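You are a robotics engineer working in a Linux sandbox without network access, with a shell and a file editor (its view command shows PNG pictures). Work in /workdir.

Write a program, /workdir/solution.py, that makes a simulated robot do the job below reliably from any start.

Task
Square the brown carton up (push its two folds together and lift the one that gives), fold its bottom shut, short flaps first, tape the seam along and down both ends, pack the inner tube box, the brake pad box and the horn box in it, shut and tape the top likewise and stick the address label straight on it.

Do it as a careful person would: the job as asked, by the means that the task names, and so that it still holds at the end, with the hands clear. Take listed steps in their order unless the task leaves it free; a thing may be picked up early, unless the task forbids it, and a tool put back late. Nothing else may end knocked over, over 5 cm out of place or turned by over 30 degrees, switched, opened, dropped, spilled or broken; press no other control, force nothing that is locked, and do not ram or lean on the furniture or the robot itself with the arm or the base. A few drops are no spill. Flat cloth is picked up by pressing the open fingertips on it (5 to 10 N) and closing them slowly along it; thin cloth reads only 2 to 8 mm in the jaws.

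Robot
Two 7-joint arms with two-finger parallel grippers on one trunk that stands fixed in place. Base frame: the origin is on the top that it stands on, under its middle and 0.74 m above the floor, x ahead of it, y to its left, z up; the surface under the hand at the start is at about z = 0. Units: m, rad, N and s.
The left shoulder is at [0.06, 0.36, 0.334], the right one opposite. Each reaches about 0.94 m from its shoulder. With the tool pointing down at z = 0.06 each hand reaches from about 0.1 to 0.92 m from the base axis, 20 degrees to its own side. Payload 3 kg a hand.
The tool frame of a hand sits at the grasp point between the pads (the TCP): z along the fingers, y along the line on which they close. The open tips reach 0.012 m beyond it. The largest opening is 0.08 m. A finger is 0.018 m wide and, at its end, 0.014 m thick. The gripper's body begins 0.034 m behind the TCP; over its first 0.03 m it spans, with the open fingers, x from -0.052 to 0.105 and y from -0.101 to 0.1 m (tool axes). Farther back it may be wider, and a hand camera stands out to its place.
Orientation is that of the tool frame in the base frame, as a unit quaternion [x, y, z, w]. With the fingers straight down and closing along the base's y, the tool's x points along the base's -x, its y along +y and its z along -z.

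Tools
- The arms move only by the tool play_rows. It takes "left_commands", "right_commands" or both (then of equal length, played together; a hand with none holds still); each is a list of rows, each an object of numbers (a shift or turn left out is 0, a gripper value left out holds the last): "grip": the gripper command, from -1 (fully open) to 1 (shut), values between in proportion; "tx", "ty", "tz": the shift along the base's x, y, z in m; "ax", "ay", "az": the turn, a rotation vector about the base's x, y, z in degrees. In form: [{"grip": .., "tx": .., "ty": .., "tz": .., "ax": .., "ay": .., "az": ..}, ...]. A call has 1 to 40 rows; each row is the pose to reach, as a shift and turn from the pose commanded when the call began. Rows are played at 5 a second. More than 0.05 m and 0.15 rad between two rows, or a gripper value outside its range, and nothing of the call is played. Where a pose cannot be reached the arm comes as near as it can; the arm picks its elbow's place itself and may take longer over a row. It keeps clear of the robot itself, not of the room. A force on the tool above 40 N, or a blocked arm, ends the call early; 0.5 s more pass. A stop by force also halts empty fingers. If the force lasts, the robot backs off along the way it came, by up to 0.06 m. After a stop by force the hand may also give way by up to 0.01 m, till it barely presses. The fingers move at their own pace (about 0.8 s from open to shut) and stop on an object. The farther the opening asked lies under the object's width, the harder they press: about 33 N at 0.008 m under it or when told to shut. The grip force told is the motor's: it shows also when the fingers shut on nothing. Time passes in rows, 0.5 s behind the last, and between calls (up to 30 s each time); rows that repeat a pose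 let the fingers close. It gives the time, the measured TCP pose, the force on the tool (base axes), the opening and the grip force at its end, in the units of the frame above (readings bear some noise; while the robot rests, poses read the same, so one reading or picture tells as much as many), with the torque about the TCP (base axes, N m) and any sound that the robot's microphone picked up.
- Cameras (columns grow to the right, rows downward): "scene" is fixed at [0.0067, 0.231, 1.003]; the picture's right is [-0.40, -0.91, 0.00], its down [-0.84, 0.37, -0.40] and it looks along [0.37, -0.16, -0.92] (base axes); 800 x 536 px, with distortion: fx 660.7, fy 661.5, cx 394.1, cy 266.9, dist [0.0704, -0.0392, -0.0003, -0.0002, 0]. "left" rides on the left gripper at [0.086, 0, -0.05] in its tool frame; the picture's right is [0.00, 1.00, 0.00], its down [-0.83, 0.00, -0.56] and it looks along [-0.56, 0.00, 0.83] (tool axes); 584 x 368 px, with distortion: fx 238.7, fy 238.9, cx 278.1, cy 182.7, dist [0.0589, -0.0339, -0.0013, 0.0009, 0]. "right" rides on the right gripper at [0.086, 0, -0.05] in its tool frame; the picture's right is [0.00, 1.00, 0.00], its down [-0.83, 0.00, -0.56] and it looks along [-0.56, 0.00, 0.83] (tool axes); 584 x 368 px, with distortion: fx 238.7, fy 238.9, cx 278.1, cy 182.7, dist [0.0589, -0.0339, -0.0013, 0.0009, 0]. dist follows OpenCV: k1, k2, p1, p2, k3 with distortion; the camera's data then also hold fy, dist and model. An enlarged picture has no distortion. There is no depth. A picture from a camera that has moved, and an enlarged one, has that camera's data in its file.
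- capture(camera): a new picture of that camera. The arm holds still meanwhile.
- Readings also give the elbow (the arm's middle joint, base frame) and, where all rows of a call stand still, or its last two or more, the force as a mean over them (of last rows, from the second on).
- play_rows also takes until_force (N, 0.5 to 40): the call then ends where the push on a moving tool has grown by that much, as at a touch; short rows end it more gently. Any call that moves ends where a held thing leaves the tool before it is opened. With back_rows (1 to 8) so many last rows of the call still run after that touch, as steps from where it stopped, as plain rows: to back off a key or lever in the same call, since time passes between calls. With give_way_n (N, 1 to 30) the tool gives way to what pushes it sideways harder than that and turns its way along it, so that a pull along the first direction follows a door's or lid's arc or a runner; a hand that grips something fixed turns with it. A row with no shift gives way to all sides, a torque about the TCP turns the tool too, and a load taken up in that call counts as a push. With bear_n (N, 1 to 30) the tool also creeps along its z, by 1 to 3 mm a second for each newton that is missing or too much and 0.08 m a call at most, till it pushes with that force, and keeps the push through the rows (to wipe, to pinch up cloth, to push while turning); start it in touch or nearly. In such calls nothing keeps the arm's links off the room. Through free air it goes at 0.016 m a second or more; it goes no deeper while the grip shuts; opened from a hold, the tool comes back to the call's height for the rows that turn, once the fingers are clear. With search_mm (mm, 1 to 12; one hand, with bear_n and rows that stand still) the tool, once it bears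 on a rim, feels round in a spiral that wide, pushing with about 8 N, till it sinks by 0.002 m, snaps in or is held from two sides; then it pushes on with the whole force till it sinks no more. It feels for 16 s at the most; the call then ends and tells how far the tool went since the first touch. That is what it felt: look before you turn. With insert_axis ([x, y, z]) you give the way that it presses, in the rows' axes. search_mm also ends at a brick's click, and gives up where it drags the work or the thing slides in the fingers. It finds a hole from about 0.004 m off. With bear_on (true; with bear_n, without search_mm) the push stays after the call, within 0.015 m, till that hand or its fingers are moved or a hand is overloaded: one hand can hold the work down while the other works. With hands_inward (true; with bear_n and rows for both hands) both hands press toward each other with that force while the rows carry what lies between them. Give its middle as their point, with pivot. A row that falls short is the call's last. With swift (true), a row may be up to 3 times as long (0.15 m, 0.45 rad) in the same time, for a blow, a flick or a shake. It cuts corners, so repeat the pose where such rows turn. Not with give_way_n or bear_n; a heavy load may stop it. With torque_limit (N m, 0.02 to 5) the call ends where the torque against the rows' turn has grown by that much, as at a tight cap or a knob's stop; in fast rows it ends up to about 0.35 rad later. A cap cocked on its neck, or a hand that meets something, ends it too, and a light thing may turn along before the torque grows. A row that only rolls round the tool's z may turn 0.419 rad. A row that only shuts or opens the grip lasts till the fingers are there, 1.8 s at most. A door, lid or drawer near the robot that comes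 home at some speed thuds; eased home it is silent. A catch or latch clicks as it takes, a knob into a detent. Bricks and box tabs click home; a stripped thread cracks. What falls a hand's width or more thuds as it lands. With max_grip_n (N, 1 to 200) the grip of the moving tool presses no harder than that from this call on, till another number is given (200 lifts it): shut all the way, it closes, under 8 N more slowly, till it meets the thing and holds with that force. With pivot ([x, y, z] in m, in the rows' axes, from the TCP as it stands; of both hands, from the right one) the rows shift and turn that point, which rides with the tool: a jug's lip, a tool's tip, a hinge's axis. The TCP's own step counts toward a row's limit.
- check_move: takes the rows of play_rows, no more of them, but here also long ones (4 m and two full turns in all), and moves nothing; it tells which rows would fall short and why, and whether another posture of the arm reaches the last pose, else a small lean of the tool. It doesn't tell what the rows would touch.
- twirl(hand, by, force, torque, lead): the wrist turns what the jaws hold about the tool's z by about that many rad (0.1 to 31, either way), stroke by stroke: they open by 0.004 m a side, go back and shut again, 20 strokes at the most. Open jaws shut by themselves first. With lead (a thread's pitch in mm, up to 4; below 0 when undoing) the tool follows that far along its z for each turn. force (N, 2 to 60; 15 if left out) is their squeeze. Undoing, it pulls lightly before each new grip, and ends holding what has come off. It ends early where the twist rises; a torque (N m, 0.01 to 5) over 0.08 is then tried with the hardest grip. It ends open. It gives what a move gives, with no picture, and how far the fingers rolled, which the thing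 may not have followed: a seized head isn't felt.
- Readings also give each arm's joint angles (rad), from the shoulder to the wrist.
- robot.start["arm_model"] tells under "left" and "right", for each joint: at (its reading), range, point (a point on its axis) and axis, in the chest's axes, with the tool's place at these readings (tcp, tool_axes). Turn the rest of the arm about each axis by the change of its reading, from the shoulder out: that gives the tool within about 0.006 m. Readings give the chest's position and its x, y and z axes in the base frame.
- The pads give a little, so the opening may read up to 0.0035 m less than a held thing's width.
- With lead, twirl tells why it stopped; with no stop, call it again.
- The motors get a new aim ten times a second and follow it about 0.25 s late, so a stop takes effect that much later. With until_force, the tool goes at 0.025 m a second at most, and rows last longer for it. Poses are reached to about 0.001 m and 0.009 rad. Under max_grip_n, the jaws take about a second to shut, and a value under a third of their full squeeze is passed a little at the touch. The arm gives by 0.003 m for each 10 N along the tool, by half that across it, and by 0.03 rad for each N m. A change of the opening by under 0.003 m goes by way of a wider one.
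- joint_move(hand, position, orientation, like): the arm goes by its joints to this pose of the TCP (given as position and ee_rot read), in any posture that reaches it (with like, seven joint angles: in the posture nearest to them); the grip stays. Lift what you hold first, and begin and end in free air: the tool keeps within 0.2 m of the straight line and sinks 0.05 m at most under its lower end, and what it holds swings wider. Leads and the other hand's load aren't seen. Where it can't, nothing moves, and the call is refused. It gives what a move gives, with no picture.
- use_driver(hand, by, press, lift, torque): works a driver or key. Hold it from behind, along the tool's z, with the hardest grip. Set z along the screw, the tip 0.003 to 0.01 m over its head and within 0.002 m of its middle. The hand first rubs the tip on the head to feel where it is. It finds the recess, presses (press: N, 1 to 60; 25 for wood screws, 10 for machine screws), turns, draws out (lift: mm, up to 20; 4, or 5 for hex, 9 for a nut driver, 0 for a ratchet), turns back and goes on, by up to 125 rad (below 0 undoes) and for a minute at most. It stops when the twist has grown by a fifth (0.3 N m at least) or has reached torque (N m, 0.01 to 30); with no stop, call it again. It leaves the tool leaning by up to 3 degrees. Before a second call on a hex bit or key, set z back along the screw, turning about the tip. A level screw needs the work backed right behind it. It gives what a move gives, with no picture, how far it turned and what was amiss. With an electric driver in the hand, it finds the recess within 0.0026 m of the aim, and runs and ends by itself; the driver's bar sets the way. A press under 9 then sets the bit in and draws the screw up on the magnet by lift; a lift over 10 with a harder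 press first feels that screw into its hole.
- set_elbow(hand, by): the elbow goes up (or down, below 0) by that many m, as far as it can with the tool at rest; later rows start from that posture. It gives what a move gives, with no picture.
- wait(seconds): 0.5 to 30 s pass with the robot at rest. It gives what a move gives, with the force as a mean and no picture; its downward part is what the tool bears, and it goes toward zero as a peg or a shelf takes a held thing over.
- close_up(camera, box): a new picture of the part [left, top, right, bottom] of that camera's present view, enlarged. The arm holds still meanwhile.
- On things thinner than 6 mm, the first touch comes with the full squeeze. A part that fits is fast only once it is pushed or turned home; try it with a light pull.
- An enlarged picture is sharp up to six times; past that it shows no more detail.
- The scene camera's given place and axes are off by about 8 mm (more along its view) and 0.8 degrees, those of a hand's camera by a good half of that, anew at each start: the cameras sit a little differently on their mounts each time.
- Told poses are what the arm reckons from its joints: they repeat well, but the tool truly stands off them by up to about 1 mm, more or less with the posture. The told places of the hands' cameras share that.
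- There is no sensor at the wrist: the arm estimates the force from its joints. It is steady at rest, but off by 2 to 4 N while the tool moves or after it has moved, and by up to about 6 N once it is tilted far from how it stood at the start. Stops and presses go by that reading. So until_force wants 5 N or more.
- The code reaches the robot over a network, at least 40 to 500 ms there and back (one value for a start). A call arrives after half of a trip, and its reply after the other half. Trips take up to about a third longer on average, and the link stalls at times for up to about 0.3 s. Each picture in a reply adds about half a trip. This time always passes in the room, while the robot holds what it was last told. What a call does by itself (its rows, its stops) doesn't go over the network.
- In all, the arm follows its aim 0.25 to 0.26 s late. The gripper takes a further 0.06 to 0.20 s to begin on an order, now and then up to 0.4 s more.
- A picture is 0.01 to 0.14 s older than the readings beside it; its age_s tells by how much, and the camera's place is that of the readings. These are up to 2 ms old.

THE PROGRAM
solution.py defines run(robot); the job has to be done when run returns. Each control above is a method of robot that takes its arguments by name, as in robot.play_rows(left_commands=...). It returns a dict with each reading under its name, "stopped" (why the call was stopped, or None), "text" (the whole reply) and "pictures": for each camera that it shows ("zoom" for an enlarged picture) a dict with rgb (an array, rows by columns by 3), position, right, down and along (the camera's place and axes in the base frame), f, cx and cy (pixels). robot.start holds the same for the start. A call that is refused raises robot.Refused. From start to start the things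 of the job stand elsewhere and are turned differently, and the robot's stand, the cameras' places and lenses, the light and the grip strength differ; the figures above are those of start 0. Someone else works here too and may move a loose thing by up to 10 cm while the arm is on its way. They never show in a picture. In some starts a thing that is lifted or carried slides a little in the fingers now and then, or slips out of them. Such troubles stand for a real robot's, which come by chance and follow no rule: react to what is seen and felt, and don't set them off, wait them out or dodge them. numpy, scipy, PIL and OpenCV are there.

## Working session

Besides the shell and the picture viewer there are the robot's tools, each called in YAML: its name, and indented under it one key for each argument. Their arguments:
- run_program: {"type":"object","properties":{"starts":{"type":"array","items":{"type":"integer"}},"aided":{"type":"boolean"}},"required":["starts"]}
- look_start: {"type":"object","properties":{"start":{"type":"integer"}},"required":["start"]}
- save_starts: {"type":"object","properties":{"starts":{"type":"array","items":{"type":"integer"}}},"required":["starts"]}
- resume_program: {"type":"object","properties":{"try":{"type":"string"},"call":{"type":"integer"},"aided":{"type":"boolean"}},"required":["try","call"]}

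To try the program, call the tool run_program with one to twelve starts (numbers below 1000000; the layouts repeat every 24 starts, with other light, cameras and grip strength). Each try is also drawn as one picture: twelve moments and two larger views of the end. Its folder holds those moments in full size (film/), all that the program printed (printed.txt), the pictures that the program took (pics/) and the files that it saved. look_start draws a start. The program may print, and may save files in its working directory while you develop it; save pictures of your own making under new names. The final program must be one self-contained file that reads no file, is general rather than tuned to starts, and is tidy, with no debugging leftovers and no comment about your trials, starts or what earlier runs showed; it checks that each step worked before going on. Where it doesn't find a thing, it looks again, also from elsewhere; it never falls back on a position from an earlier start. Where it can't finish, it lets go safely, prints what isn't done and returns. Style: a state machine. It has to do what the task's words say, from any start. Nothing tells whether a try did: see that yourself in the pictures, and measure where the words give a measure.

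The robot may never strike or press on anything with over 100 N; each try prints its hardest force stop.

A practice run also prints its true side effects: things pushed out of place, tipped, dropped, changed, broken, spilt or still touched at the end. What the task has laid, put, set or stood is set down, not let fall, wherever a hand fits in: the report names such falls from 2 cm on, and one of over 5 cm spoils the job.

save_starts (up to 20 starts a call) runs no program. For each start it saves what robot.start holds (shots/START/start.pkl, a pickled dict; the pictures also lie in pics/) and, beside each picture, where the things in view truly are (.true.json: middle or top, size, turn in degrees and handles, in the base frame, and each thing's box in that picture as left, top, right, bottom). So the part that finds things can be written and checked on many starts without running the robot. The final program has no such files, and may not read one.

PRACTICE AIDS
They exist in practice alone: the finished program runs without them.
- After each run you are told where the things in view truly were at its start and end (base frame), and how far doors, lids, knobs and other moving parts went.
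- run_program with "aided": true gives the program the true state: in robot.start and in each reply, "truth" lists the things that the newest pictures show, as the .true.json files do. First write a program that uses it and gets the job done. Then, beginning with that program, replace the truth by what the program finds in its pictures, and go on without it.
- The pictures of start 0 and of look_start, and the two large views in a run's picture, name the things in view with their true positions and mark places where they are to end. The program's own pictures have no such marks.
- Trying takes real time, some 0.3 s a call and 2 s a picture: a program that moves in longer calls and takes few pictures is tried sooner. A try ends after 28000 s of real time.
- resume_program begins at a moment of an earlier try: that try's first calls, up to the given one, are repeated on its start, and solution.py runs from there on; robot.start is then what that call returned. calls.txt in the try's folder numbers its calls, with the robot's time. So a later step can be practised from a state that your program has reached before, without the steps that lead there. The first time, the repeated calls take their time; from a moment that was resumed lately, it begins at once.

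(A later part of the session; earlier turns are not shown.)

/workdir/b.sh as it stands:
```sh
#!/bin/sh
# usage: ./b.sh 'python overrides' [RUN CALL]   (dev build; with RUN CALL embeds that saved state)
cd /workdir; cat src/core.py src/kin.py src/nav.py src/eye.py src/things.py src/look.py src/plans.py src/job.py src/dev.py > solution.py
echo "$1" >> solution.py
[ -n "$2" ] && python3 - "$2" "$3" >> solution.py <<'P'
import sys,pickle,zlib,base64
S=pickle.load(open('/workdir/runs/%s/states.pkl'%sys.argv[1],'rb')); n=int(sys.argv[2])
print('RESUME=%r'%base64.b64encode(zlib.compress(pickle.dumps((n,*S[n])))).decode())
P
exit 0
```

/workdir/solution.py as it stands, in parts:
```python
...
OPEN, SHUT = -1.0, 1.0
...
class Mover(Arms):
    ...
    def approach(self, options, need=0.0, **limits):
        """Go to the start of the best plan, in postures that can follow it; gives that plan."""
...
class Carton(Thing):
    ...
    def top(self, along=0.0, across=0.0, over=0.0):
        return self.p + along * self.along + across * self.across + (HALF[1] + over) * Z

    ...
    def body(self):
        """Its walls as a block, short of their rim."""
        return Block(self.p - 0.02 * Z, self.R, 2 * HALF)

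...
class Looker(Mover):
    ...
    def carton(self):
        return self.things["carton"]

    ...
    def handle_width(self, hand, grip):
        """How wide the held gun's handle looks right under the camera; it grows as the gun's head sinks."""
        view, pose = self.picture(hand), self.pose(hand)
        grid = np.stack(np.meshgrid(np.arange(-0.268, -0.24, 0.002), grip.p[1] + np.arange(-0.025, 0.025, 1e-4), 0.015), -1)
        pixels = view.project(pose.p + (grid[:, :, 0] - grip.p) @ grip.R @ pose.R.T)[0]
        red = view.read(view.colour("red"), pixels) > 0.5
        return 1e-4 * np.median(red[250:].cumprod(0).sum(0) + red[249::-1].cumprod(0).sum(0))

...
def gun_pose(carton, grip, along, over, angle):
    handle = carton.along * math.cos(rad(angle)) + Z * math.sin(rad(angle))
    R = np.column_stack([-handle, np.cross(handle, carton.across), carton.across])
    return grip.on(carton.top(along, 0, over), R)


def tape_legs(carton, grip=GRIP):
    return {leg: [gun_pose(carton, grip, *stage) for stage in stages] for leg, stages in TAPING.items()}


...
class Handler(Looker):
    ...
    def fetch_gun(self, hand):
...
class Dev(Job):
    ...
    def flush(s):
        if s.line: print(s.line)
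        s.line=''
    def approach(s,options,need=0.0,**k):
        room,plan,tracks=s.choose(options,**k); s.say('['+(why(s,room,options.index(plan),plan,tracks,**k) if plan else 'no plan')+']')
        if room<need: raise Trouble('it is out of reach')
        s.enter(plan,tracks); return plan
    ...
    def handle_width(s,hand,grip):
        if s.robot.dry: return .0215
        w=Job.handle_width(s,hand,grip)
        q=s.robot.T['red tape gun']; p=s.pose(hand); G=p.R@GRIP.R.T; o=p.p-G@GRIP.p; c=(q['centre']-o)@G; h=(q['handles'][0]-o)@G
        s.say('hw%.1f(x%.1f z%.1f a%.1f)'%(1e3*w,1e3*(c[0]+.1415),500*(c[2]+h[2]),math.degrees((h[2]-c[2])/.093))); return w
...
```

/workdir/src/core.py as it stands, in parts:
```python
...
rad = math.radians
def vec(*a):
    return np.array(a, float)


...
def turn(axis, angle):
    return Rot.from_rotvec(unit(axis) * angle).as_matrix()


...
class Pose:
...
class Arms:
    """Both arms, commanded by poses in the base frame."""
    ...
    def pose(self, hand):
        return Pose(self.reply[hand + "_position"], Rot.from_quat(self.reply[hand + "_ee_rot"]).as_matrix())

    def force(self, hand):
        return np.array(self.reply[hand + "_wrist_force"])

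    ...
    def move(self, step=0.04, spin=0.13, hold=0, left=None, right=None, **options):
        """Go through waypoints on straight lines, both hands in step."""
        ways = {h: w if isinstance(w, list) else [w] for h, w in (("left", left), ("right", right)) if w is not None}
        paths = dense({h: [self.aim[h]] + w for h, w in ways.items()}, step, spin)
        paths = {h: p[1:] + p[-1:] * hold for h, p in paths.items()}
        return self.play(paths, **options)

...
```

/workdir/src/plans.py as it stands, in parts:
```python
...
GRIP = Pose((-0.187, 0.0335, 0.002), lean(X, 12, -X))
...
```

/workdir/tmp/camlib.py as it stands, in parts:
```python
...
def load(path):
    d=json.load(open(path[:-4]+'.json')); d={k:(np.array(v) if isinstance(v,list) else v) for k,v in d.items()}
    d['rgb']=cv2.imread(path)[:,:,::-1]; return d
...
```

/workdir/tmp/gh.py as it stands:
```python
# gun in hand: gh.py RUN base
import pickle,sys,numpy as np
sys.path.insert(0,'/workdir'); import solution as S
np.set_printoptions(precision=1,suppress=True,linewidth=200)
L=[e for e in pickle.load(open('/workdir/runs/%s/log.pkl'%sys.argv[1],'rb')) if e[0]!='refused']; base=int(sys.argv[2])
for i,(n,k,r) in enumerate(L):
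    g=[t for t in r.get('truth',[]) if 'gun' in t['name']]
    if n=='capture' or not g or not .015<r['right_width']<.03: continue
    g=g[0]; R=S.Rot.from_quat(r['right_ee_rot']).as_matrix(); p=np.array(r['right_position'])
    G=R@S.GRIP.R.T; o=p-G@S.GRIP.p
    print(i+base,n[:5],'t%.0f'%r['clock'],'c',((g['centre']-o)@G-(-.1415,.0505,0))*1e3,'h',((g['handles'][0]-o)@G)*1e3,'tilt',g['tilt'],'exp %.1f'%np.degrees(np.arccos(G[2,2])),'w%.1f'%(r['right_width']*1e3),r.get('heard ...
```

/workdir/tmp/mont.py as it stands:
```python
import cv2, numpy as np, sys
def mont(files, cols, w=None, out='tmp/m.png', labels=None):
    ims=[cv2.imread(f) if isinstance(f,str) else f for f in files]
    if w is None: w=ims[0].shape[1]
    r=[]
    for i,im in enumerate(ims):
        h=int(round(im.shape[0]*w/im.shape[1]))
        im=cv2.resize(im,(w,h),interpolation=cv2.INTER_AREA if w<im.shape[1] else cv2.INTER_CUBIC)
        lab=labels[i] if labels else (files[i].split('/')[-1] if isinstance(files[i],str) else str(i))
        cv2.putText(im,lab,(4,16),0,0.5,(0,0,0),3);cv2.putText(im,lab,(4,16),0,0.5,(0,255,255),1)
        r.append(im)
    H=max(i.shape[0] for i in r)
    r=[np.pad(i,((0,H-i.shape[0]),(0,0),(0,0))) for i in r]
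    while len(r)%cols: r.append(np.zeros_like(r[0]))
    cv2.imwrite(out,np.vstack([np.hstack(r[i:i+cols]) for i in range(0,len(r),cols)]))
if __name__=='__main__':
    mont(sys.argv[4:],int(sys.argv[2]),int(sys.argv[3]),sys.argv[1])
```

run_program:
  starts: [3,21,7]
  aided: true

```text
start 3: the program ran to its end; ended at 162 s after 82 calls; force stops 1, the hardest at 40 N; side effects: pc carton back is still touched; pc carton back bottom is still touched; picture: runs/051_start3/film.png
truly, at the start (base frame, m): brown carton middle [0.301, 0.057, 0.002], turned -88.0 degrees; inner tube box middle [0.275, 0.291, 0.025], turned 77.0 degrees; brown carton inside top [0.256, 0.055, 0.084], turned -88.0 degrees; brake pad box middle [0.27, 0.434, 0.015], turned 58.0 degrees; horn box middle [0.419, 0.413, 0.023], turned -41.0 degrees; address label middle [0.463, 0.234, 0.075], turned -89.0 degrees; carton leaflet middle [0.609, -0.172, 0.133], turned -89.0 degrees; brown carton front top flap middle [0.392, 0.06, 0.002], turned to 0.0 degrees (shut 90.0, open 0.0); brown carton back top flap middle [0.398, -0.099, 0.011], turned to 0.0 degrees (shut 90.0, open 0.0); brown carton left top flap middle [0.387, 0.095, 0.008], turned to 0.0 degrees (shut 90.0, open 0.0); label feeder middle [0.489, 0.235, 0.038], turned -89.0 degrees; brown carton back wall middle [0.307, -0.103, 0.011], turned to 178.0 degrees (shut 90.0, open 0.0); brown carton left wall middle [0.299, 0.092, 0.008], turned to 2.0 degrees (shut 90.0, open 0.0)
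truly, at the end (base frame, m): inner tube box middle [0.324, 0.302, 0.025], turned 45.0 degrees; brown carton inside top [0.257, 0.052, 0.084], turned -88.0 degrees; brake pad box middle [0.27, 0.434, 0.015], turned 58.0 degrees; brown carton back wall middle [0.308, -0.106, 0.011], turned to 178.0 degrees (shut 90.0, open 0.0); red tape gun middle [0.342, -0.483, 0.029], turned 15.0 degrees; brown carton right wall middle [0.309, -0.141, 0.005], turned to 2.0 degrees (shut 90.0, open 0.0); brown carton left wall middle [0.301, 0.089, 0.008], turned to 2.0 degrees (shut 90.0, open 0.0); brown carton back top flap middle [0.399, -0.102, 0.011], turned to 0.0 degrees (shut 90.0, open 0.0); brown carton back bottom flap middle [0.217, -0.109, 0.011], turned to 0.0 degrees (shut 90.0, open 0.0); brown carton front top flap middle [0.393, 0.057, 0.002], turned to 0.1 degrees (shut 90.0, open 0.0); brown carton front bottom flap middle [0.211, 0.051, 0.002], turned to 0.1 degrees (shut 90.0, open 0.0); brown carton right top flap middle [0.397, -0.138, 0.005], turned to -0.0 degrees (shut 90.0, open 0.0); brown carton right bottom flap middle [0.222, -0.144, 0.005], turned to -0.0 degrees (shut 90.0, open 0.0); brown carton left top flap middle [0.388, 0.092, 0.008], turned to 0.0 degrees (shut 90.0, open 0.0); brown carton left bottom flap middle [0.213, 0.086, 0.008], turned to 0.0 degrees (shut 90.0, open 0.0); carton leaflet middle [0.609, -0.172, 0.133], turned -89.0 degrees
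truly, parts that move: brown carton front top flap turns from 90 (shut) to 0 (open) degrees: 0 at the start, 0 to 0.1 on the way, 0.1 at the end; brown carton back top flap turns from 90 (shut) to 0 (open) degrees: 0 at the start, 0 to 0 on the way, 0 at the end; brown carton left top flap turns from 90 (shut) to 0 (open) degrees: 0 at the start, 0 to 0 on the way, 0 at the end; brown carton back wall turns from 90 (shut) to 0 (open) degrees: 178 at the start, 178 to 178 on the way, 178 at the end; brown carton left wall turns from 90 (shut) to 0 (open) degrees: 2 at the start, 2 to 2 on the way, 2 at the end; brown carton right top flap turns from 90 (shut) to 0 (open) degrees: -0 at the start, -0 to -0 on the way, -0 at the end; brown carton right wall turns from 90 (shut) to 0 (open) degrees: 2 at the start, 2 to 2 on the way, 2 at the end; brown carton right bottom flap turns from 90 (shut) to 0 (open) degrees: -0 at the start, -0 to -0 on the way, -0 at the end
0 survey: ends[-63.  55.]
30 make_room: inner err(-3.4,0.5,-0) m0.60 [#1 15] r-inne w50.8 put[32. 30.]
50 make_room: gun err(-1.8,-0.7,0) m0.84 [#0 5 |r joints 5@3/7 at gun roll 5] r-gun w22.0 hw20.4(x2.0 z0.2 a-0.1) put[ 30. -51.]
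75 make_room: [#0 25]
make_room: stopped in row 2 (left hand): the force on the tool passed its limit at 40 N (the readings are from after the stop); the commanded pose is now the measured one
CRASH RuntimeError('no recovery')

start 21: the program ran to its end; ended at 145 s after 67 calls; force stops 0; side effects: none; picture: runs/051_start21/film.png
truly, at the start (base frame, m): brown carton middle [0.276, 0.071, 0.002], turned -79.0 degrees; inner tube box middle [0.312, 0.42, 0.025], turned -114.0 degrees; brown carton inside top [0.232, 0.062, 0.084], turned -79.0 degrees; brake pad box middle [0.035, 0.227, 0.015], turned 60.0 degrees; horn box middle [0.287, 0.26, 0.023], turned 36.0 degrees; address label middle [0.487, 0.271, 0.075], turned -123.0 degrees; carton leaflet middle [0.625, -0.071, 0.133], turned -89.0 degrees; label feeder middle [0.508, 0.257, 0.038], turned -123.0 degrees; red tape gun middle [0.335, -0.399, 0.029], turned 14.0 degrees
truly, at the end (base frame, m): brown carton middle [0.276, 0.071, 0.002], turned -79.0 degrees; inner tube box middle [0.312, 0.42, 0.025], turned -114.0 degrees; brown carton inside top [0.232, 0.062, 0.084], turned -79.0 degrees; brake pad box middle [0.035, 0.227, 0.015], turned 60.0 degrees; horn box middle [0.443, 0.425, 0.023], turned 180.0 degrees; address label middle [0.487, 0.271, 0.075], turned -123.0 degrees; brown carton left bottom flap middle [0.183, 0.088, 0.008], turned to 0.0 degrees (shut 90.0, open 0.0); brown carton front bottom flap middle [0.186, 0.053, 0.002], turned to 0.0 degrees (shut 90.0, open 0.0); brown carton left wall middle [0.269, 0.105, 0.008], turned to 2.0 degrees (shut 90.0, open 0.0); brown carton left top flap middle [0.355, 0.122, 0.008], turned to 0.0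 degrees (shut 90.0, open 0.0); brown carton front top flap middle [0.366, 0.088, 0.002], turned to 0.0 degrees (shut 90.0, open 0.0); brown carton back bottom flap middle [0.217, -0.104, 0.011], turned to 0.0 degrees (shut 90.0, open 0.0); brown carton back wall middle [0.307, -0.086, 0.011], turned to 178.0 degrees (shut 90.0, open 0.0); red tape gun middle [0.335, -0.399, 0.029], turned 14.0 degrees; brown carton right wall middle [0.313, -0.121, 0.005], turned to 2.0 degrees (shut 90.0, open 0.0)
truly, parts that move: brown carton right wall turns from 90 (shut) to 0 (open) degrees: 2 at the start, 2 to 2 on the way, 2 at the end; brown carton right top flap turns from 90 (shut) to 0 (open) degrees: -0 at the start, -0 to -0 on the way, -0 at the end; brown carton right bottom flap turns from 90 (shut) to 0 (open) degrees: -0 at the start, -0 to -0 on the way, -0 at the end; brown carton back wall turns from 90 (shut) to 0 (open) degrees: 178 at the start, 178 to 178 on the way, 178 at the end; brown carton back bottom flap turns from 90 (shut) to 0 (open) degrees: 0 at the start, 0 to 0 on the way, 0 at the end; brown carton back top flap turns from 90 (shut) to 0 (open) degrees: 0 at the start, 0 to 0 on the way, 0 at the end; brown carton front top flap turns from 90 (shut) to 0 (open) degrees: 0 at the start, 0 to 0 on the way, 0 at the end; brown carton front bottom flap turns from 90 (shut) to 0 (open) degrees: 0 at the start, 0 to 0 on the way, 0 at the end
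0 survey: ends[-63.  56.]
30 make_room: horn  err(-0.4,1.1,1) m0.68 [#3 15] l-horn w54.7 put[44. 43.]
49 make_room: brake err(-1.3,-0.9,-0) m0.68 [#82 9 |l self 9@4/5]
make_room: left hand out of reach, approached as far as the arm can
CRASH RuntimeError('no recovery')

start 7: the program ran to its end; ended at 760 s after 320 calls; force stops 0; side effects: none; picture: runs/051_start7/film.png
truly, at the start (base frame, m): brown carton middle [0.301, 0.015, 0.002], turned -71.0 degrees; inner tube box middle [0.198, 0.25, 0.025], turned 152.0 degrees; brown carton inside top [0.259, 0.0, 0.084], turned -71.0 degrees; brake pad box middle [0.255, 0.413, 0.015], turned 88.0 degrees; horn box middle [0.332, 0.244, 0.023], turned 73.0 degrees; address label middle [0.507, 0.202, 0.075], turned -74.0 degrees; carton leaflet middle [0.625, -0.106, 0.133], turned -84.0 degrees; brown carton back top flap middle [0.439, -0.107, 0.011], turned to 0.0 degrees (shut 90.0, open 0.0); label feeder middle [0.532, 0.209, 0.038], turned -74.0 degrees; brown carton front top flap middle [0.388, 0.044, 0.002], turned to 0.0 degrees (shut 90.0, open 0.0); brown carton left top flap middle [0.373, 0.076, 0.008], turned to 0.0 degrees (shut 90.0, open 0.0); brown carton back wall middle [0.353, -0.137, 0.011], turned to 178.0 degrees (shut 90.0, open 0.0)
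truly, at the end (base frame, m): brown carton middle [0.19, 0.0, 0.132], turned -86.0 degrees; inner tube box middle [0.42, 0.449, 0.025], turned 90.0 degrees; brown carton inside top [0.272, 0.006, 0.176], turned -86.0 degrees; brake pad box middle [0.294, 0.45, 0.015], turned 0.0 degrees; horn box middle [0.369, 0.326, 0.023], turned 180.0 degrees; address label middle [0.507, 0.203, 0.075], turned -75.0 degrees; brown carton left bottom flap middle [0.265, 0.078, 0.178], turned to 90.0 degrees (shut 90.0, open 0.0); brown carton front bottom flap middle [0.231, 0.003, 0.182], turned to 90.3 degrees (shut 90.0, open 0.0); brown carton back bottom flap middle [0.313, 0.002, 0.182], turned to 90.2 degrees (shut 90.0, open 0.0); brown carton left wall middle [0.264, 0.119, 0.132], turned to 87.6 degrees (shut 90.0, open 0.0); brown carton right bottom flap middle [0.279, -0.074, 0.178], turned to 90.0 degrees (shut 90.0, open 0.0); brown carton back wall middle [0.354, 0.005, 0.132], turned to 92.4 degrees (shut 90.0, open 0.0); brown carton left top flap middle [0.264, 0.119, 0.044], turned to 0.0 degrees (shut 90.0, open 0.0); brown carton right wall middle [0.28, -0.114, 0.132], turned to 87.6 degrees (shut 90.0, open 0.0); brown carton back top flap middle [0.353, 0.004, 0.04], turned to 1.8 degrees (shut 90.0, open 0.0); brown carton front top flap middle [0.19, 0.0, 0.04], turned to 0.1 degrees (shut 90.0, open 0.0)
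truly, parts that move: brown carton back top flap turns from 90 (shut) to 0 (open) degrees: 0 at the start, 0 to 3.9 on the way, 1.8 at the end; brown carton front top flap turns from 90 (shut) to 0 (open) degrees: 0 at the start, -1.2 to 2.1 on the way, 0.1 at the end; brown carton left top flap turns from 90 (shut) to 0 (open) degrees: 0 at the start, 0 to 0 on the way, 0 at the end; brown carton back wall turns from 90 (shut) to 0 (open) degrees: 178 at the start, 46 to 178 on the way, 92.4 at the end; brown carton back bottom flap turns from 90 (shut) to 0 (open) degrees: 0 at the start, -102.9 to 90.3 on the way, 90.2 at the end; brown carton left wall turns from 90 (shut) to 0 (open) degrees: 2 at the start, 2 to 134 on the way, 87.6 at the end; brown carton front bottom flap turns from 90 (shut) to 0 (open) degrees: 0 at the start, -102.6 to 90.3 on the way, 90.3 at the end; brown carton left bottom flap turns from 90 (shut) to 0 (open) degrees: 0 at the start, 0 to 123.8 on the way, 90 at the end
0 survey: ends[-63.  56.]
30 make_room: brake err(-0.2,0.5,1) m0.88 [#7 15] l-brak w45.6 put[29. 45.]
50 make_room: horn  err(-0.8,0.5,0) m0.63 [#0 15] l-horn w54.7 put[37. 33.]
68 make_room: inner err(0.3,-0.4,-0) m0.90 [#6 15] l-inne w50.9 put[42. 45.]
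86 make_room: gun err(-2.6,0.1,0) m0.90 [#0 12 |r joints 12@3/7 at gun roll 5] r-gun w22.0 hw20.4(x2.9 z0.3 a-0.2) put[ 29. -47.]
109 make_room: [#0 25] (331,-89,2 a2 m0.96) err(-0.8,-0.3,0.4,0.2 a0)
129 square: [#0 15] (329,-8,3 a89 m0.93) err(-0.6,0.4,0.4,0.1 a0)
157 invert: [#5 20] (276,2,1 a87 m0.87) err(1.3,0.4,0.9,-0.1 a0) fl[0 2 1 0]/[0 0 0 0]
184 spread_long: [#1 17] (270,2,1 a87 m0.91) err(-1.0,0.7,0.8,-0.1 a0) fl[ 0 -60 1 -61]/[ 0 -60 0 -60]
210 fold_short: [#2 25] (269,2,-0 a88 m0.82) err(-0.8,0.6,0.8,-0.2 a0) fl[ 73 -59 69 -37]/[ 72 -60 73 -60]
228 fold_long: [#0 25] [#3 22] (273,1,3 a88 m0.77) err(-0.1,0.2,1.2,-0.1 a0) fl[90 90 88 90]/[90 90 90 90]
257 tape: gun err(-2.3,0.4,0) m0.86 [#0 15 |r other arm 19@0/7 at gun roll 5] r-gun w22.0 hw20.5(x2.4 z-0.1 a0.0) [#0 25] hw20.1(x3.3 z-1.3 a0.7) [#1 25] put[ 30. -42.]
300 check_tape: (272,2,4 a88 m0.88) err(-0.1,-0.1,0.8,-0.0 a0) fl[89 84 87 85]/[90 90 90 90]
check_tape: the tape does not cover the seam and both ends
CRASH RuntimeError('no recovery')
```

```bash
cd /workdir; python3 tmp/lr.py 051_start3 0 79 82 left | cut -c1-160;  python3 tmp/lr.py 050_start3 0 79 85 left | cut -c1-160; python3 tmp/lr.py 051_start7 0 112 120 left,right | grep play | cut -c1-200; python3 tmp/lr.py 051_start21 0 62 67 left | cut -c1-160; python3 - <<'E'
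import pickle
L=pickle.load(open('/workdir/runs/051_start21/log.pkl','rb'))
for n,k,r in L[-4:]: print(n,r.get('left_joint angles'),[x for x in r if 'reach' in x], r.get('text','')[:400] if n=='play_rows' and r is L[-1][2] else '')
E
python3 tmp/lr.py 051_start7 0 270 295 right | grep play | cut -c1-200; ls runs/051_start7/pics | grep png | tail -5
```

```text
80 play_ l[304 -24 31] z[ -0 -0 -100] F[ 2 -2 1] w80.1 C[304 -23 6] 2.2 [-0 0 0 0]
81 play_ l[304 -25 24] z[ -0 -0 -100] F[-2 5 23] w80.1 C[304 -23 6] 2.1 [nan 0 0 0]
82 play_ l[306 -27 25] z[ -0 -0 -100] F[ 2 -0 1] w80.1 C[305 -26 6] 2.1 [-0 0 0 0] stopped in row 2 (left hand): the force on the tool passed its limit at 40 N 
80 play_ l[304 -25 31] z[ -0 0 -100] F[ 1 -1 0] w80.1 C[304 -23 6] 2.2 [-0 0 0 0]
81 play_ l[304 -25 24] z[ -0 -0 -100] F[-2 5 23] w80.1 C[304 -23 6] 2.1 [nan 0 0 0]
82 play_ l[ 331 -120 24] z[ -0 -0 -100] F[ 0 8 21] w79.8 C[ 330 -119 6] 0.2 [nan 0 0 0]
83 play_ l[ 330 -120 86] z[ -0 0 -100] F[ 2 -1 1] w80.1 C[ 330 -119 6] 0.3 [-0 0 0 0]
84 joint l[375 -42 326] z[ -2 -3 -100] F[ 2 0 -1] w80.1 C[ 330 -119 6] 0.3 [-0 0 0 0]
85 wait l[375 -42 326] z[ -2 -3 -100] F[3 1 1] w80.1 C[ 330 -119 6] 0.3 [-0 0 0 0]
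115 play_ l[327 -61 86] z[ -0 0 -100] F[1 1 0] w79.8 r[ 484 -549 415] z[ 0 -0 -100] F[-1 1 1] w79.8 C[327 -61 6] 18.9 [-0 0 0 0]
118 play_ l[327 -61 31] z[ -0 0 -100] F[1 0 1] w79.8 r[ 484 -549 415] z[ 0 -0 -100] F[-1 2 1] w79.8 C[327 -61 6] 18.9 [-0 0 0 0]
119 play_ l[327 -62 25] z[ 0 0 -100] F[-5 5 22] w79.8 r[ 484 -549 415] z[ 0 -0 -100] F[-1 2 0] w79.8 C[327 -61 6] 18.8 [nan 0 0 0]
120 play_ l[333 -91 24] z[ 0 -1 -100] F[ 2 7 20] w79.4 r[ 484 -549 415] z[ 0 -0 -100] F[-0 2 0] w79.8 C[333 -89 6] 1.5 [nan 0 0 0]
62 joint l[-114 144 704] z[-24 -46 -86] F[ 0 -2 1] w79.8
63 joint l[ 26 179 127] z[ 49 41 -77] F[-1 -3 1] w79.8 C[291 -8 6] 11.2 [nan nan 0 0]
64 play_ l[ 26 179 127] z[ 49 41 -77] F[-2 -2 1] w79.8 C[291 -8 6] 11.2 [nan nan 0 0]
65 wait l[ 26 179 127] z[ 49 41 -77] F[-2 -2 0] w79.8 C[291 -8 6] 11.2 [nan nan 0 0]
67 play_ l[ 31 212 94] z[ 49 41 -77] F[-3 -2 1] w79.8 C[291 -8 6] 11.2 [nan nan 0 0]
play_rows [0.881, -1.52, 1.696, 2.885, 1.007, 1.674, -1.323] [] 
wait [0.881, -1.52, 1.696, 2.885, 1.007, 1.674, -1.323] [] 
capture None [] 
play_rows [0.984, -1.395, 1.81, 2.967, 1.112, 1.581, -1.222] ['left hand out of reach, approached as far as the arm can'] clock: 144.8
left_position: [0.0313, 0.2116, 0.0935]
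left_ee_rot: [0.885, 0.318, 0.321, -0.117]
left_wrist_force: [-2.9, -1.7, 1.4]
left_moment: [0.15, -0.22, -0.1]
left_width: 0.0798
left_grip_force: 0.2
left_joint angles: [0.984, -1.395, 1.81, 2.967, 1.112, 1.581, -1.222]
left_elbow: [-0.1811, 0.5779, 0.3698]
left hand out of reach, approached as far as the arm can: row 4 (row 4: the arm would m
270 play_ r[ 292 -468 31] z[-21 -2 -98] F[-2 -0 2] w22.0 C[273 1 131] 3.5 [90 90 90 90]
273 play_ r[ 292 -468 62] z[-21 -2 -98] F[-1 1 -5] w22.0 C[273 1 131] 3.5 [90 90 90 90]
274 play_ r[ 332 -468 131] z[-21 -2 -98] F[-0 -1 -5] w22.0 C[273 1 131] 3.4 [90 90 90 90]
279 play_ r[264 202 319] z[-97 -4 22] F[-2 -1 -5] w22.0 C[273 1 131] 3.3 [90 90 90 90]
280 play_ r[266 177 319] z[-97 -4 22] F[-3 7 -6] w22.0 C[273 1 131] 3.3 [90 90 90 90] rip
281 play_ r[268 122 383] z[-97 -5 22] F[-2 4 13] w22.0 C[273 1 131] 3.3 [90 90 90 90] snap, rip
282 play_ r[268 122 383] z[-97 -5 22] F[-2 4 12] w22.0 C[273 1 131] 3.5 [90 90 90 90]
286 play_ r[ 288 -215 348] z[-96 -22 15] F[-1 2 1] w22.0 C[272 1 131] 3.4 [90 90 90 90] rip, rip, rip, rip, rip
288 play_ r[ 288 -215 348] z[-96 -22 15] F[-1 1 2] w22.0 C[272 0 131] 3.4 [90 90 90 90]
289 play_ r[ 288 -215 348] z[-96 -22 15] F[-1 2 3] w22.0 C[272 0 131] 3.4 [90 90 90 90]
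290 play_ r[ 288 -215 348] z[-96 -22 15] F[-1 2 3] w22.0 C[272 0 131] 3.4 [90 90 90 90]
291 play_ r[ 291 -276 247] z[-96 -25 11] F[-2 -7 -3] w22.0 C[273 1 131] 3.7 [90 90 90 90] rip, rip
292 play_ r[ 287 -207 305] z[-97 -17 19] F[ -2 -12 -1] w22.0 C[273 1 131] 3.9 [90 90 90 90] snap
293 play_ r[ 290 -254 389] z[-97 -18 18] F[-2 0 -6] w22.0 C[272 2 132] 4.0 [90 90 90 90]
323_right.png
351_left.png
359_right.png
362_left.png
367_left.png
```

```bash
cd /workdir; ls runs/051_start7/pics | grep png | tail -8 | tr '\n' ' '; python3 tmp/mont.py tmp/a.png 2 700 $(ls runs/051_start7/pics/*.png | tail -4); python3 - <<'E'
import pickle
L=pickle.load(open('/workdir/runs/051_start21/log.pkl','rb')); print(L[-1][2]['text'][330:800])
E
```

```text
307_right.png 313_right.png 317_right.png 323_right.png 351_left.png 359_right.png 362_left.png 367_left.png reach, approached as far as the arm can: row 4 (row 4: the arm would meet the robot's body; short by 0.01 m and 0.0 rad)
right_position: [0.4848, -0.5486, 0.4157]
right_ee_rot: [0.002, 1.0, 0.001, 0.001]
right_wrist_force: [0.9, -0.5, -0.2]
right_moment: [0.18, 0.05, -0.01]
right_width: 0.08
right_grip_force: 0.0
right_joint angles: [-0.424, -0.3, 0.005, 2.178, 0.003, 1.262, -0.417]
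right_elbow: [0.047, -0.3539, 0.6599]
left joints allow a turn about the tool's z of
```

View /workdir/tmp/a.png

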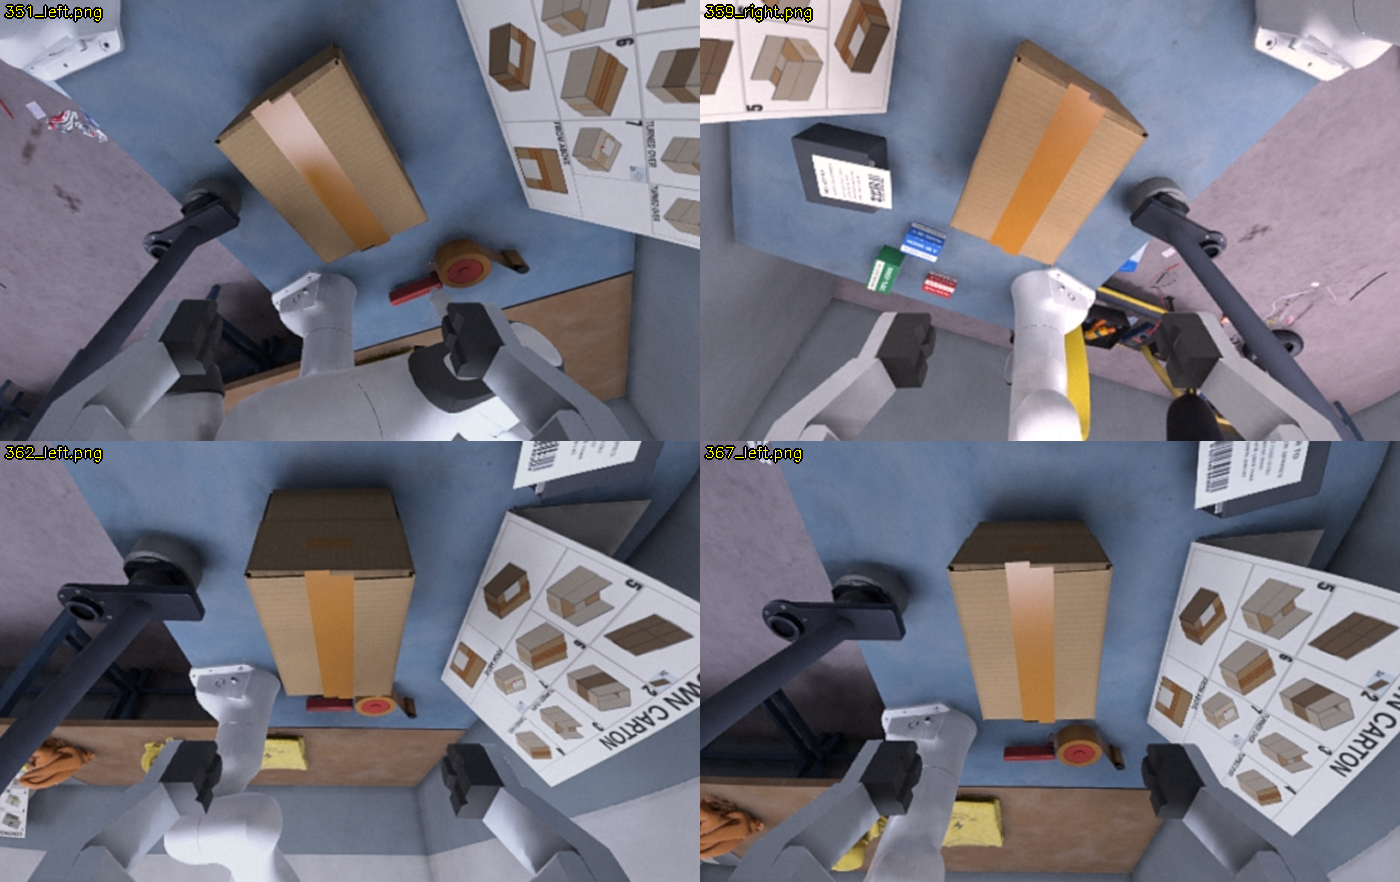

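```bash
cd /workdir; python3 - <<'E'
import pickle
L=[e for e in pickle.load(open('/workdir/runs/051_start7/log.pkl','rb')) if e[0]!='refused']
print({t['name'] for n,k,r in L for t in r.get('truth',[])})
for i in (279,280,281):
    n,k,r=L[i]; print(i,r['clock'],r['right_position'],r['right_wrist_force'],r['right_moment'],r['left_wrist_force'],r.get('heard'),len(k['right_commands']))
    print([ (t['name'],t['centre']) for t in r['truth'] if 'tape' in t['name']])
print(L[281][2]['text'][-700:])
for d in ('031','032','035','047'):
    import glob
    L=[e for e in pickle.load(open(glob.glob('/workdir/runs/%s*/log.pkl'%d)[0],'rb')) if e[0]!='refused']
    H=[(i,r.get('heard')) for i,(n,k,r) in enumerate(L) if r.get('heard')]
    print(d,H[:12])
E
python3 tmp/gh.py 051_start7 0 | sed -n '8,22p' | cut -c1-150; python3 tmp/mont.py tmp/a.png 1 900 $(ls runs/051_start7/film/*.png | sed -n 11p); ls runs/051_start7/film
```

```text
{'brown carton front top flap', 'brown carton front bottom flap', 'red tape gun', 'brown carton left wall', 'brown carton', 'brake pad box', 'label feeder', 'horn box', 'brown carton inside', 'carton leaflet', 'brown carton back wall', 'brown carton right wall', 'brown carton back top flap', 'brown carton left top flap', 'brown carton right top flap', 'brown carton back bottom flap', 'brown carton left bottom flap', 'inner tube box', 'address label', 'brown carton right bottom flap'}
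279 655.5 [0.264, 0.2016, 0.3186] [-1.9, -0.9, -5.0] [0.64, 0.17, -0.25] [0.6, 0.9, 8.3] None 10
[('red tape gun', [0.26, 0.214, 0.269])]
280 658.2 [0.266, 0.1768, 0.3191] [-3.1, 6.7, -5.7] [1.35, 0.31, -0.07] [1.0, 0.1, 8.1] rip 9
[('red tape gun', [0.262, 0.191, 0.27])]
281 663.2 [0.2675, 0.1219, 0.3832] [-1.6, 4.1, 12.8] [0.3, 0.07, 0.15] [1.7, 0.5, 8.2] snap, rip 20
[('red tape gun', [0.264, 0.137, 0.335])]
.0798
left_grip_force: 0.1
left_joint angles: [0.866, 0.127, 0.442, 2.311, -0.759, 1.047, -0.808]
left_elbow: [0.107, 0.2501, 0.6378]
right_position: [0.2675, 0.1219, 0.3832]
right_ee_rot: [0.003, -0.623, 0.034, 0.781]
right_wrist_force: [-1.6, 4.1, 12.8]
right_mean force: [-1.65, 4.07, 12.87]
right_moment: [0.3, 0.07, 0.15]
right_width: 0.022
right_grip_force: 43.4
right_joint angles: [-0.049, 0.969, 1.14, 1.698, 0.719, 1.88, 1.229]
right_elbow: [0.3429, -0.299, 0.485]
right joints allow a turn about the tool's z of: [1.047, -5.236]
chest position: [-0.0001, -0.0001, 0.334]
chest axes: [[1.0, 0.0, 0.0002], [0.0, 1.0, 0.0], [-0.0002, 0.0, 1.0]]
head pan, tilt: [0.372, 1.086]
heard: snap, rip
031 [(18, 'rip'), (25, 'rip'), (26, 'rip')]
032 [(2, 'rip'), (8, 'rip'), (9, 'rip'), (10, 'rip, rip'), (11, 'rip'), (12, 'rip, rip')]
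035 []
047 [(60, 'rip'), (61, 'rip'), (65, 'rip'), (68, 'rip, rip, rip, rip, rip'), (73, 'rip, rip'), (74, 'snap')]
270 play_ t639 c [ 2.4  0.1 -0.1] h [-232.6   33.5   -0.1] tilt 0 exp 0.2 w22.0 
271 wait t640 c [ 2.4 -0.  -0.1] h [-232.6   33.6   -0.1] tilt 0 exp 0.1 w22.0 
273 play_ t643 c [ 2.2  0.3 -0. ] h [-232.9   33.9    0.2] tilt 0 exp 0.5 w22.0 
274 play_ t644 c [ 2.5  0.7 -0.2] h [-232.6   33.5   -0.4] tilt 0 exp 0.1 w22.0 
275 joint t647 c [2.8 0.5 0.4] h [-232.2   33.2    0.2] tilt 33 exp 33.3 w22.0 
276 joint t651 c [ 2.3  0.1 -0.6] h [-232.1   33.4   -0.5] tilt 90 exp 89.6 w22.0 
277 wait t652 c [ 2.3  0.3 -0.8] h [-232.    33.5    0.3] tilt 90 exp 89.6 w22.0 
279 play_ t656 c [ 2.8 -0.  -0.6] h [-232.6   34.    -0.4] tilt 91 exp 90.8 w22.0 
280 play_ t658 c [ 2.6  0.6 -0.5] h [-233.    33.7    0.5] tilt 91 exp 90.8 w22.0 rip
281 play_ t663 c [2.1 0.1 0.1] h [-232.8   34.    -0.1] tilt 91 exp 90.9 w22.0 snap, rip
282 play_ t665 c [2.1 0.1 0.2] h [-232.8   33.9   -0.2] tilt 91 exp 91.0 w22.0 
283 joint t667 c [2.  0.1 0.3] h [-232.9   33.7   -0.1] tilt 91 exp 91.0 w22.0 
284 joint t670 c [2.  0.2 0.2] h [-232.9   33.8   -0.2] tilt 91 exp 91.0 w22.0 
285 joint t673 c [1.9 0.3 0.2] h [-233.    33.9   -0.2] tilt 91 exp 91.0 w22.0 
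286 play_ t682 c [ 2.4  0.3 -0.5] h [-232.    33.3   -0.2] tilt 90 exp 90.4 w22.0 rip, rip, rip, rip, rip
00_0s.png
01_27s.png
02_53s.png
03_102s.png
04_133s.png
05_173s.png
06_216s.png
07_281s.png
08_360s.png
09_506s.png
10_629s.png
11_760s.png
```

```bash
cd /workdir; cat > dev/t1.py <<'E'

np.set_printoptions(precision=1, suppress=True, linewidth=200)
def run(robot):
    a=Arms(robot); u=vec(.052,-.9986,0); p0=a.aim['right']
    def go(s,z,ang=0,**k):
        a.heard=''; R=turn(np.cross(Z,u),rad(-ang)); roller=p0.p+p0.R@(-GRIP.R.T@GRIP.p)
        a.move(right=Pose(roller+s*u+z*Z+R@(p0.p-roller),R@p0.R),**k); q=a.pose('right')
        r=q.p+q.R@(-GRIP.R.T@GRIP.p)-roller
        print('%.0f %.0f %d -> %.1f %.1f'%(1e3*s,1e3*z,ang,1e3*r@u,1e3*r[2]),a.force('right'),a.heard.replace('None',''))
    exec(PROG)
E
mkt(){ cat src/core.py src/kin.py src/nav.py src/eye.py src/things.py src/look.py src/plans.py dev/t1.py > solution.py; printf 'PROG="""%s"""\n' "$1" >> solution.py; }; declare -f mkt > tmp/mkt.sh
mkt 'go(.026,0,step=.005,hold=3)
for z in (.002,.004,.007,.01,.015,.02,.03,.04,.05): go(.026,z,step=.008)
'
```

```text
(no output)
```

resume_program:
  try: "051_start7"
  call: 279
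  aided: true

```text
start 7: the program ran to its end; ended at 666 s after 10 calls; force stops 0; side effects: pc carton back bottom is still touched; pc carton front bottom is still touched; picture: runs/052_start7/film.png
truly, at the start (base frame, m): brown carton middle [0.301, 0.015, 0.002], turned -71.0 degrees; inner tube box middle [0.198, 0.25, 0.025], turned 152.0 degrees; brown carton inside top [0.259, 0.0, 0.084], turned -71.0 degrees; brake pad box middle [0.255, 0.413, 0.015], turned 88.0 degrees; horn box middle [0.332, 0.244, 0.023], turned 73.0 degrees; address label middle [0.507, 0.202, 0.075], turned -74.0 degrees; carton leaflet middle [0.625, -0.106, 0.133], turned -84.0 degrees; brown carton back top flap middle [0.439, -0.107, 0.011], turned to 0.0 degrees (shut 90.0, open 0.0); label feeder middle [0.532, 0.209, 0.038], turned -74.0 degrees; brown carton front top flap middle [0.388, 0.044, 0.002], turned to 0.0 degrees (shut 90.0, open 0.0); brown carton left top flap middle [0.373, 0.076, 0.008], turned to 0.0 degrees (shut 90.0, open 0.0); brown carton back wall middle [0.353, -0.137, 0.011], turned to 178.0 degrees (shut 90.0, open 0.0)
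truly, at the end (base frame, m): brown carton middle [0.191, 0.001, 0.131], turned -87.0 degrees; inner tube box middle [0.42, 0.449, 0.025], turned 90.0 degrees; brown carton inside top [0.273, 0.006, 0.176], turned -87.0 degrees; brake pad box middle [0.294, 0.45, 0.015], turned 0.0 degrees; horn box middle [0.369, 0.326, 0.023], turned 180.0 degrees; address label middle [0.507, 0.203, 0.075], turned -75.0 degrees; brown carton front bottom flap middle [0.232, 0.003, 0.182], turned to 90.3 degrees (shut 90.0, open 0.0); brown carton back bottom flap middle [0.314, 0.002, 0.182], turned to 90.3 degrees (shut 90.0, open 0.0); brown carton back wall middle [0.355, 0.004, 0.131], turned to 92.4 degrees (shut 90.0, open 0.0); brown carton left bottom flap middle [0.267, 0.079, 0.178], turned to 90.0 degrees (shut 90.0, open 0.0); brown carton front top flap middle [0.191, 0.001, 0.04], turned to 0.1 degrees (shut 90.0, open 0.0); brown carton back top flap middle [0.353, 0.004, 0.04], turned to 2.7 degrees (shut 90.0, open 0.0); brown carton left wall middle [0.266, 0.119, 0.131], turned to 87.6 degrees (shut 90.0, open 0.0); brown carton left top flap middle [0.266, 0.119, 0.044], turned to 0.0 degrees (shut 90.0, open 0.0); carton leaflet middle [0.625, -0.106, 0.133], turned -84.0 degrees; red tape gun middle [0.338, -0.448, 0.029], turned 4.0 degrees
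truly, parts that move: brown carton back top flap turns from 90 (shut) to 0 (open) degrees: 0 at the start, 0 to 2.7 on the way, 2.7 at the end; brown carton front top flap turns from 90 (shut) to 0 (open) degrees: 0 at the start, 0 to 3 on the way, 0.1 at the end; brown carton left top flap turns from 90 (shut) to 0 (open) degrees: 0 at the start, 0 to 0 on the way, 0 at the end; brown carton back wall turns from 90 (shut) to 0 (open) degrees: 178 at the start, 46 to 178 on the way, 92.4 at the end; brown carton back bottom flap turns from 90 (shut) to 0 (open) degrees: 0 at the start, -103.5 to 90.3 on the way, 90.3 at the end; brown carton left wall turns from 90 (shut) to 0 (open) degrees: 2 at the start, 2 to 134 on the way, 87.6 at the end; brown carton front bottom flap turns from 90 (shut) to 0 (open) degrees: 0 at the start, -101.9 to 90.3 on the way, 90.3 at the end; brown carton left bottom flap turns from 90 (shut) to 0 (open) degrees: 0 at the start, 0 to 123.4 on the way, 90 at the end
26 0 0 -> 25.6 -0.3 [-1.7  1.  -2.5] 
26 2 0 -> 25.9 1.9 [-1.4  0.4 -2.5] 
26 4 0 -> 25.7 3.5 [-2.6  0.6 -2.2] 
26 7 0 -> 25.8 7.0 [-2.5  1.3 -2.7] 
26 10 0 -> 25.3 9.4 [-3.   1.6 -2.1] 
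26 15 0 -> 25.3 14.5 [-2.1  0.8 -1.9] 
26 20 0 -> 25.5 19.7 [-2.3  1.9 -1.8] 
26 30 0 -> 23.9 29.1 [-1.   0.7 -1.6] 
26 40 0 -> 24.2 39.5 [-2.5  1.7 -2.6] 
26 50 0 -> 24.1 49.4 [-2.8  2.3 -3. ]
```

```bash
cd /workdir; ls runs/052_start7/film; sed -n '266,282p' runs/052_start7/calls.txt | tr '\n' ';'; echo; sed -n '266,282p' runs/051_start7/calls.txt | tr '\n' ';'; python3 tmp/lr.py 051_start7 0 100 108 right gun | cut -c1-200 | grep play;  python3 tmp/lr.py 051_start7 0 266 273 right gun | cut -c1-200 | grep play
```

```text
00_0s.png
01_27s.png
02_53s.png
03_95s.png
04_127s.png
05_163s.png
06_205s.png
07_264s.png
08_338s.png
09_449s.png
10_562s.png
11_666s.png
266 630.2 s play_rows;267 631.6 s wait;268 632.0 s capture;269 634.2 s play_rows;270 635.9 s play_rows;271 637.3 s wait;272 637.7 s capture;273 639.4 s play_rows;274 641.3 s play_rows;275 643.7 s joint_move;276 647.3 s joint_move;277 648.7 s wait;278 649.1 s capture;279 652.2 s play_rows;280 654.9 s play_rows;281 656.0 s play_rows;282 657.1 s play_rows;
266 633.5 s play_rows;267 634.9 s wait;268 635.2 s capture;269 637.4 s play_rows;270 639.1 s play_rows;271 640.5 s wait;272 640.9 s capture;273 642.6 s play_rows;274 644.5 s play_rows;275 646.7 s joint_move;276 650.6 s joint_move;277 652.0 s wait;278 652.4 s capture;279 655.5 s play_rows;280 658.2 s play_rows;281 663.2 s play_rows;282 665.1 s play_rows;Traceback (most recent call last):
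  File "/workdir/tmp/lr.py", line 14, in <module>
    f=S.fit_carton({t['name']:t for t in r.get('truth',[])})
      ^^^^^^^^^^^^
AttributeError: module 'solution' has no attribute 'fit_carton'
Traceback (most recent call last):
  File "/workdir/tmp/lr.py", line 14, in <module>
    f=S.fit_carton({t['name']:t for t in r.get('truth',[])})
      ^^^^^^^^^^^^
AttributeError: module 'solution' has no attribute 'fit_carton'
```

View /workdir/runs/052_start7/film.png

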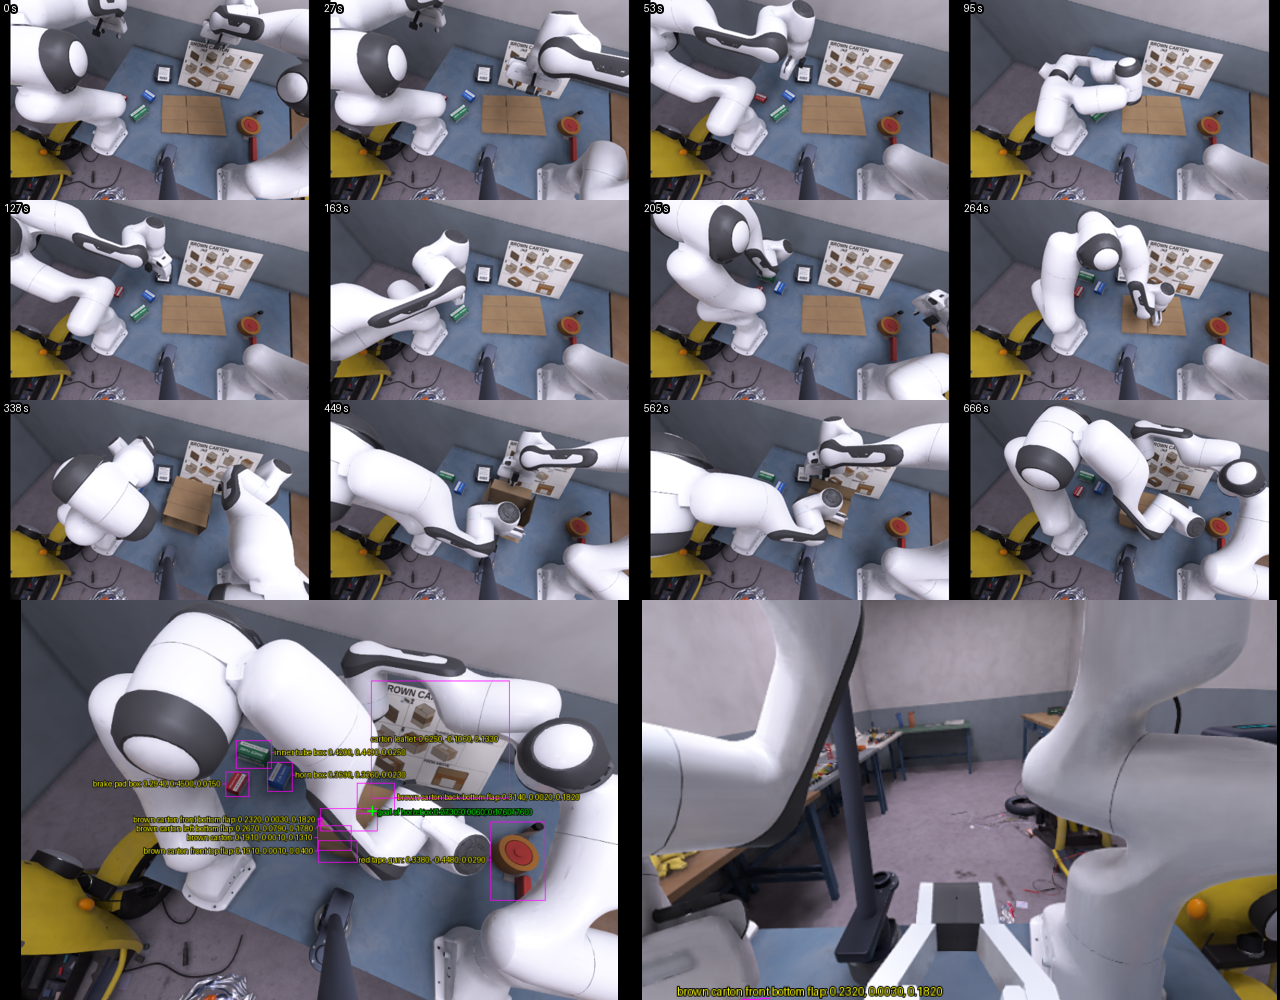

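```bash
cd /workdir; cat > dev/t1.py <<'E'

np.set_printoptions(precision=1, suppress=True, linewidth=200)
def _tape(self):
    self.grip('right',OPEN)
    self.fetch_gun("right")
    legs = tape_legs(self.carton)
    self.approach([{"right": sum(legs.values(), [])}], -0.015, shared=7, instead={"carton": self.carton.body()})
    droop = 0.8 * (1 - self.handle_seen / max(self.handle_width("right", GRIP), 0.001))
    grip = Pose(GRIP.p, turn(Y, -droop) @ GRIP.R); c=self.carton
    self.go(right=tape_legs(c,grip)["come"], step=0.02, hold=3); free=self.force('right'); self.flush()
    def go(*W,**k):
        self.heard=''; self.move(right=[gun_pose(c,grip,w[0]/1e3,w[1]/1e3,w[2]) for w in W],**k); q=self.pose('right')
        r=(q.p+q.R@(-grip.R.T@grip.p)-c.top())*1e3
        print(W[-1],'%.1f %.1f'%(r@c.along,r[2]),(self.force('right')-free)[1:].round(),self.heard)
    exec(PROG,{**globals(),**locals()})
    return 'done'
Dev.tape=_tape
E
cat > tmp/x.sh <<'E'
#!/bin/sh
# usage: x.sh RUN CALL devfile 'PROG'
cd /workdir; ./b.sh 'ONCE=True' $1 $2; cat $3 >> solution.py; printf 'PROG="""%s"""\n' "$4" >> solution.py
E
chmod +x tmp/x.sh; tmp/x.sh 051_start7 257 dev/t1.py 'go((-125,-50,95),step=.005,hold=3)
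for z in (-48,-46,-43,-40,-35,-30,-20,-10,0): go((-125,z,95),step=.008)
'
```

```text
(no output)
```

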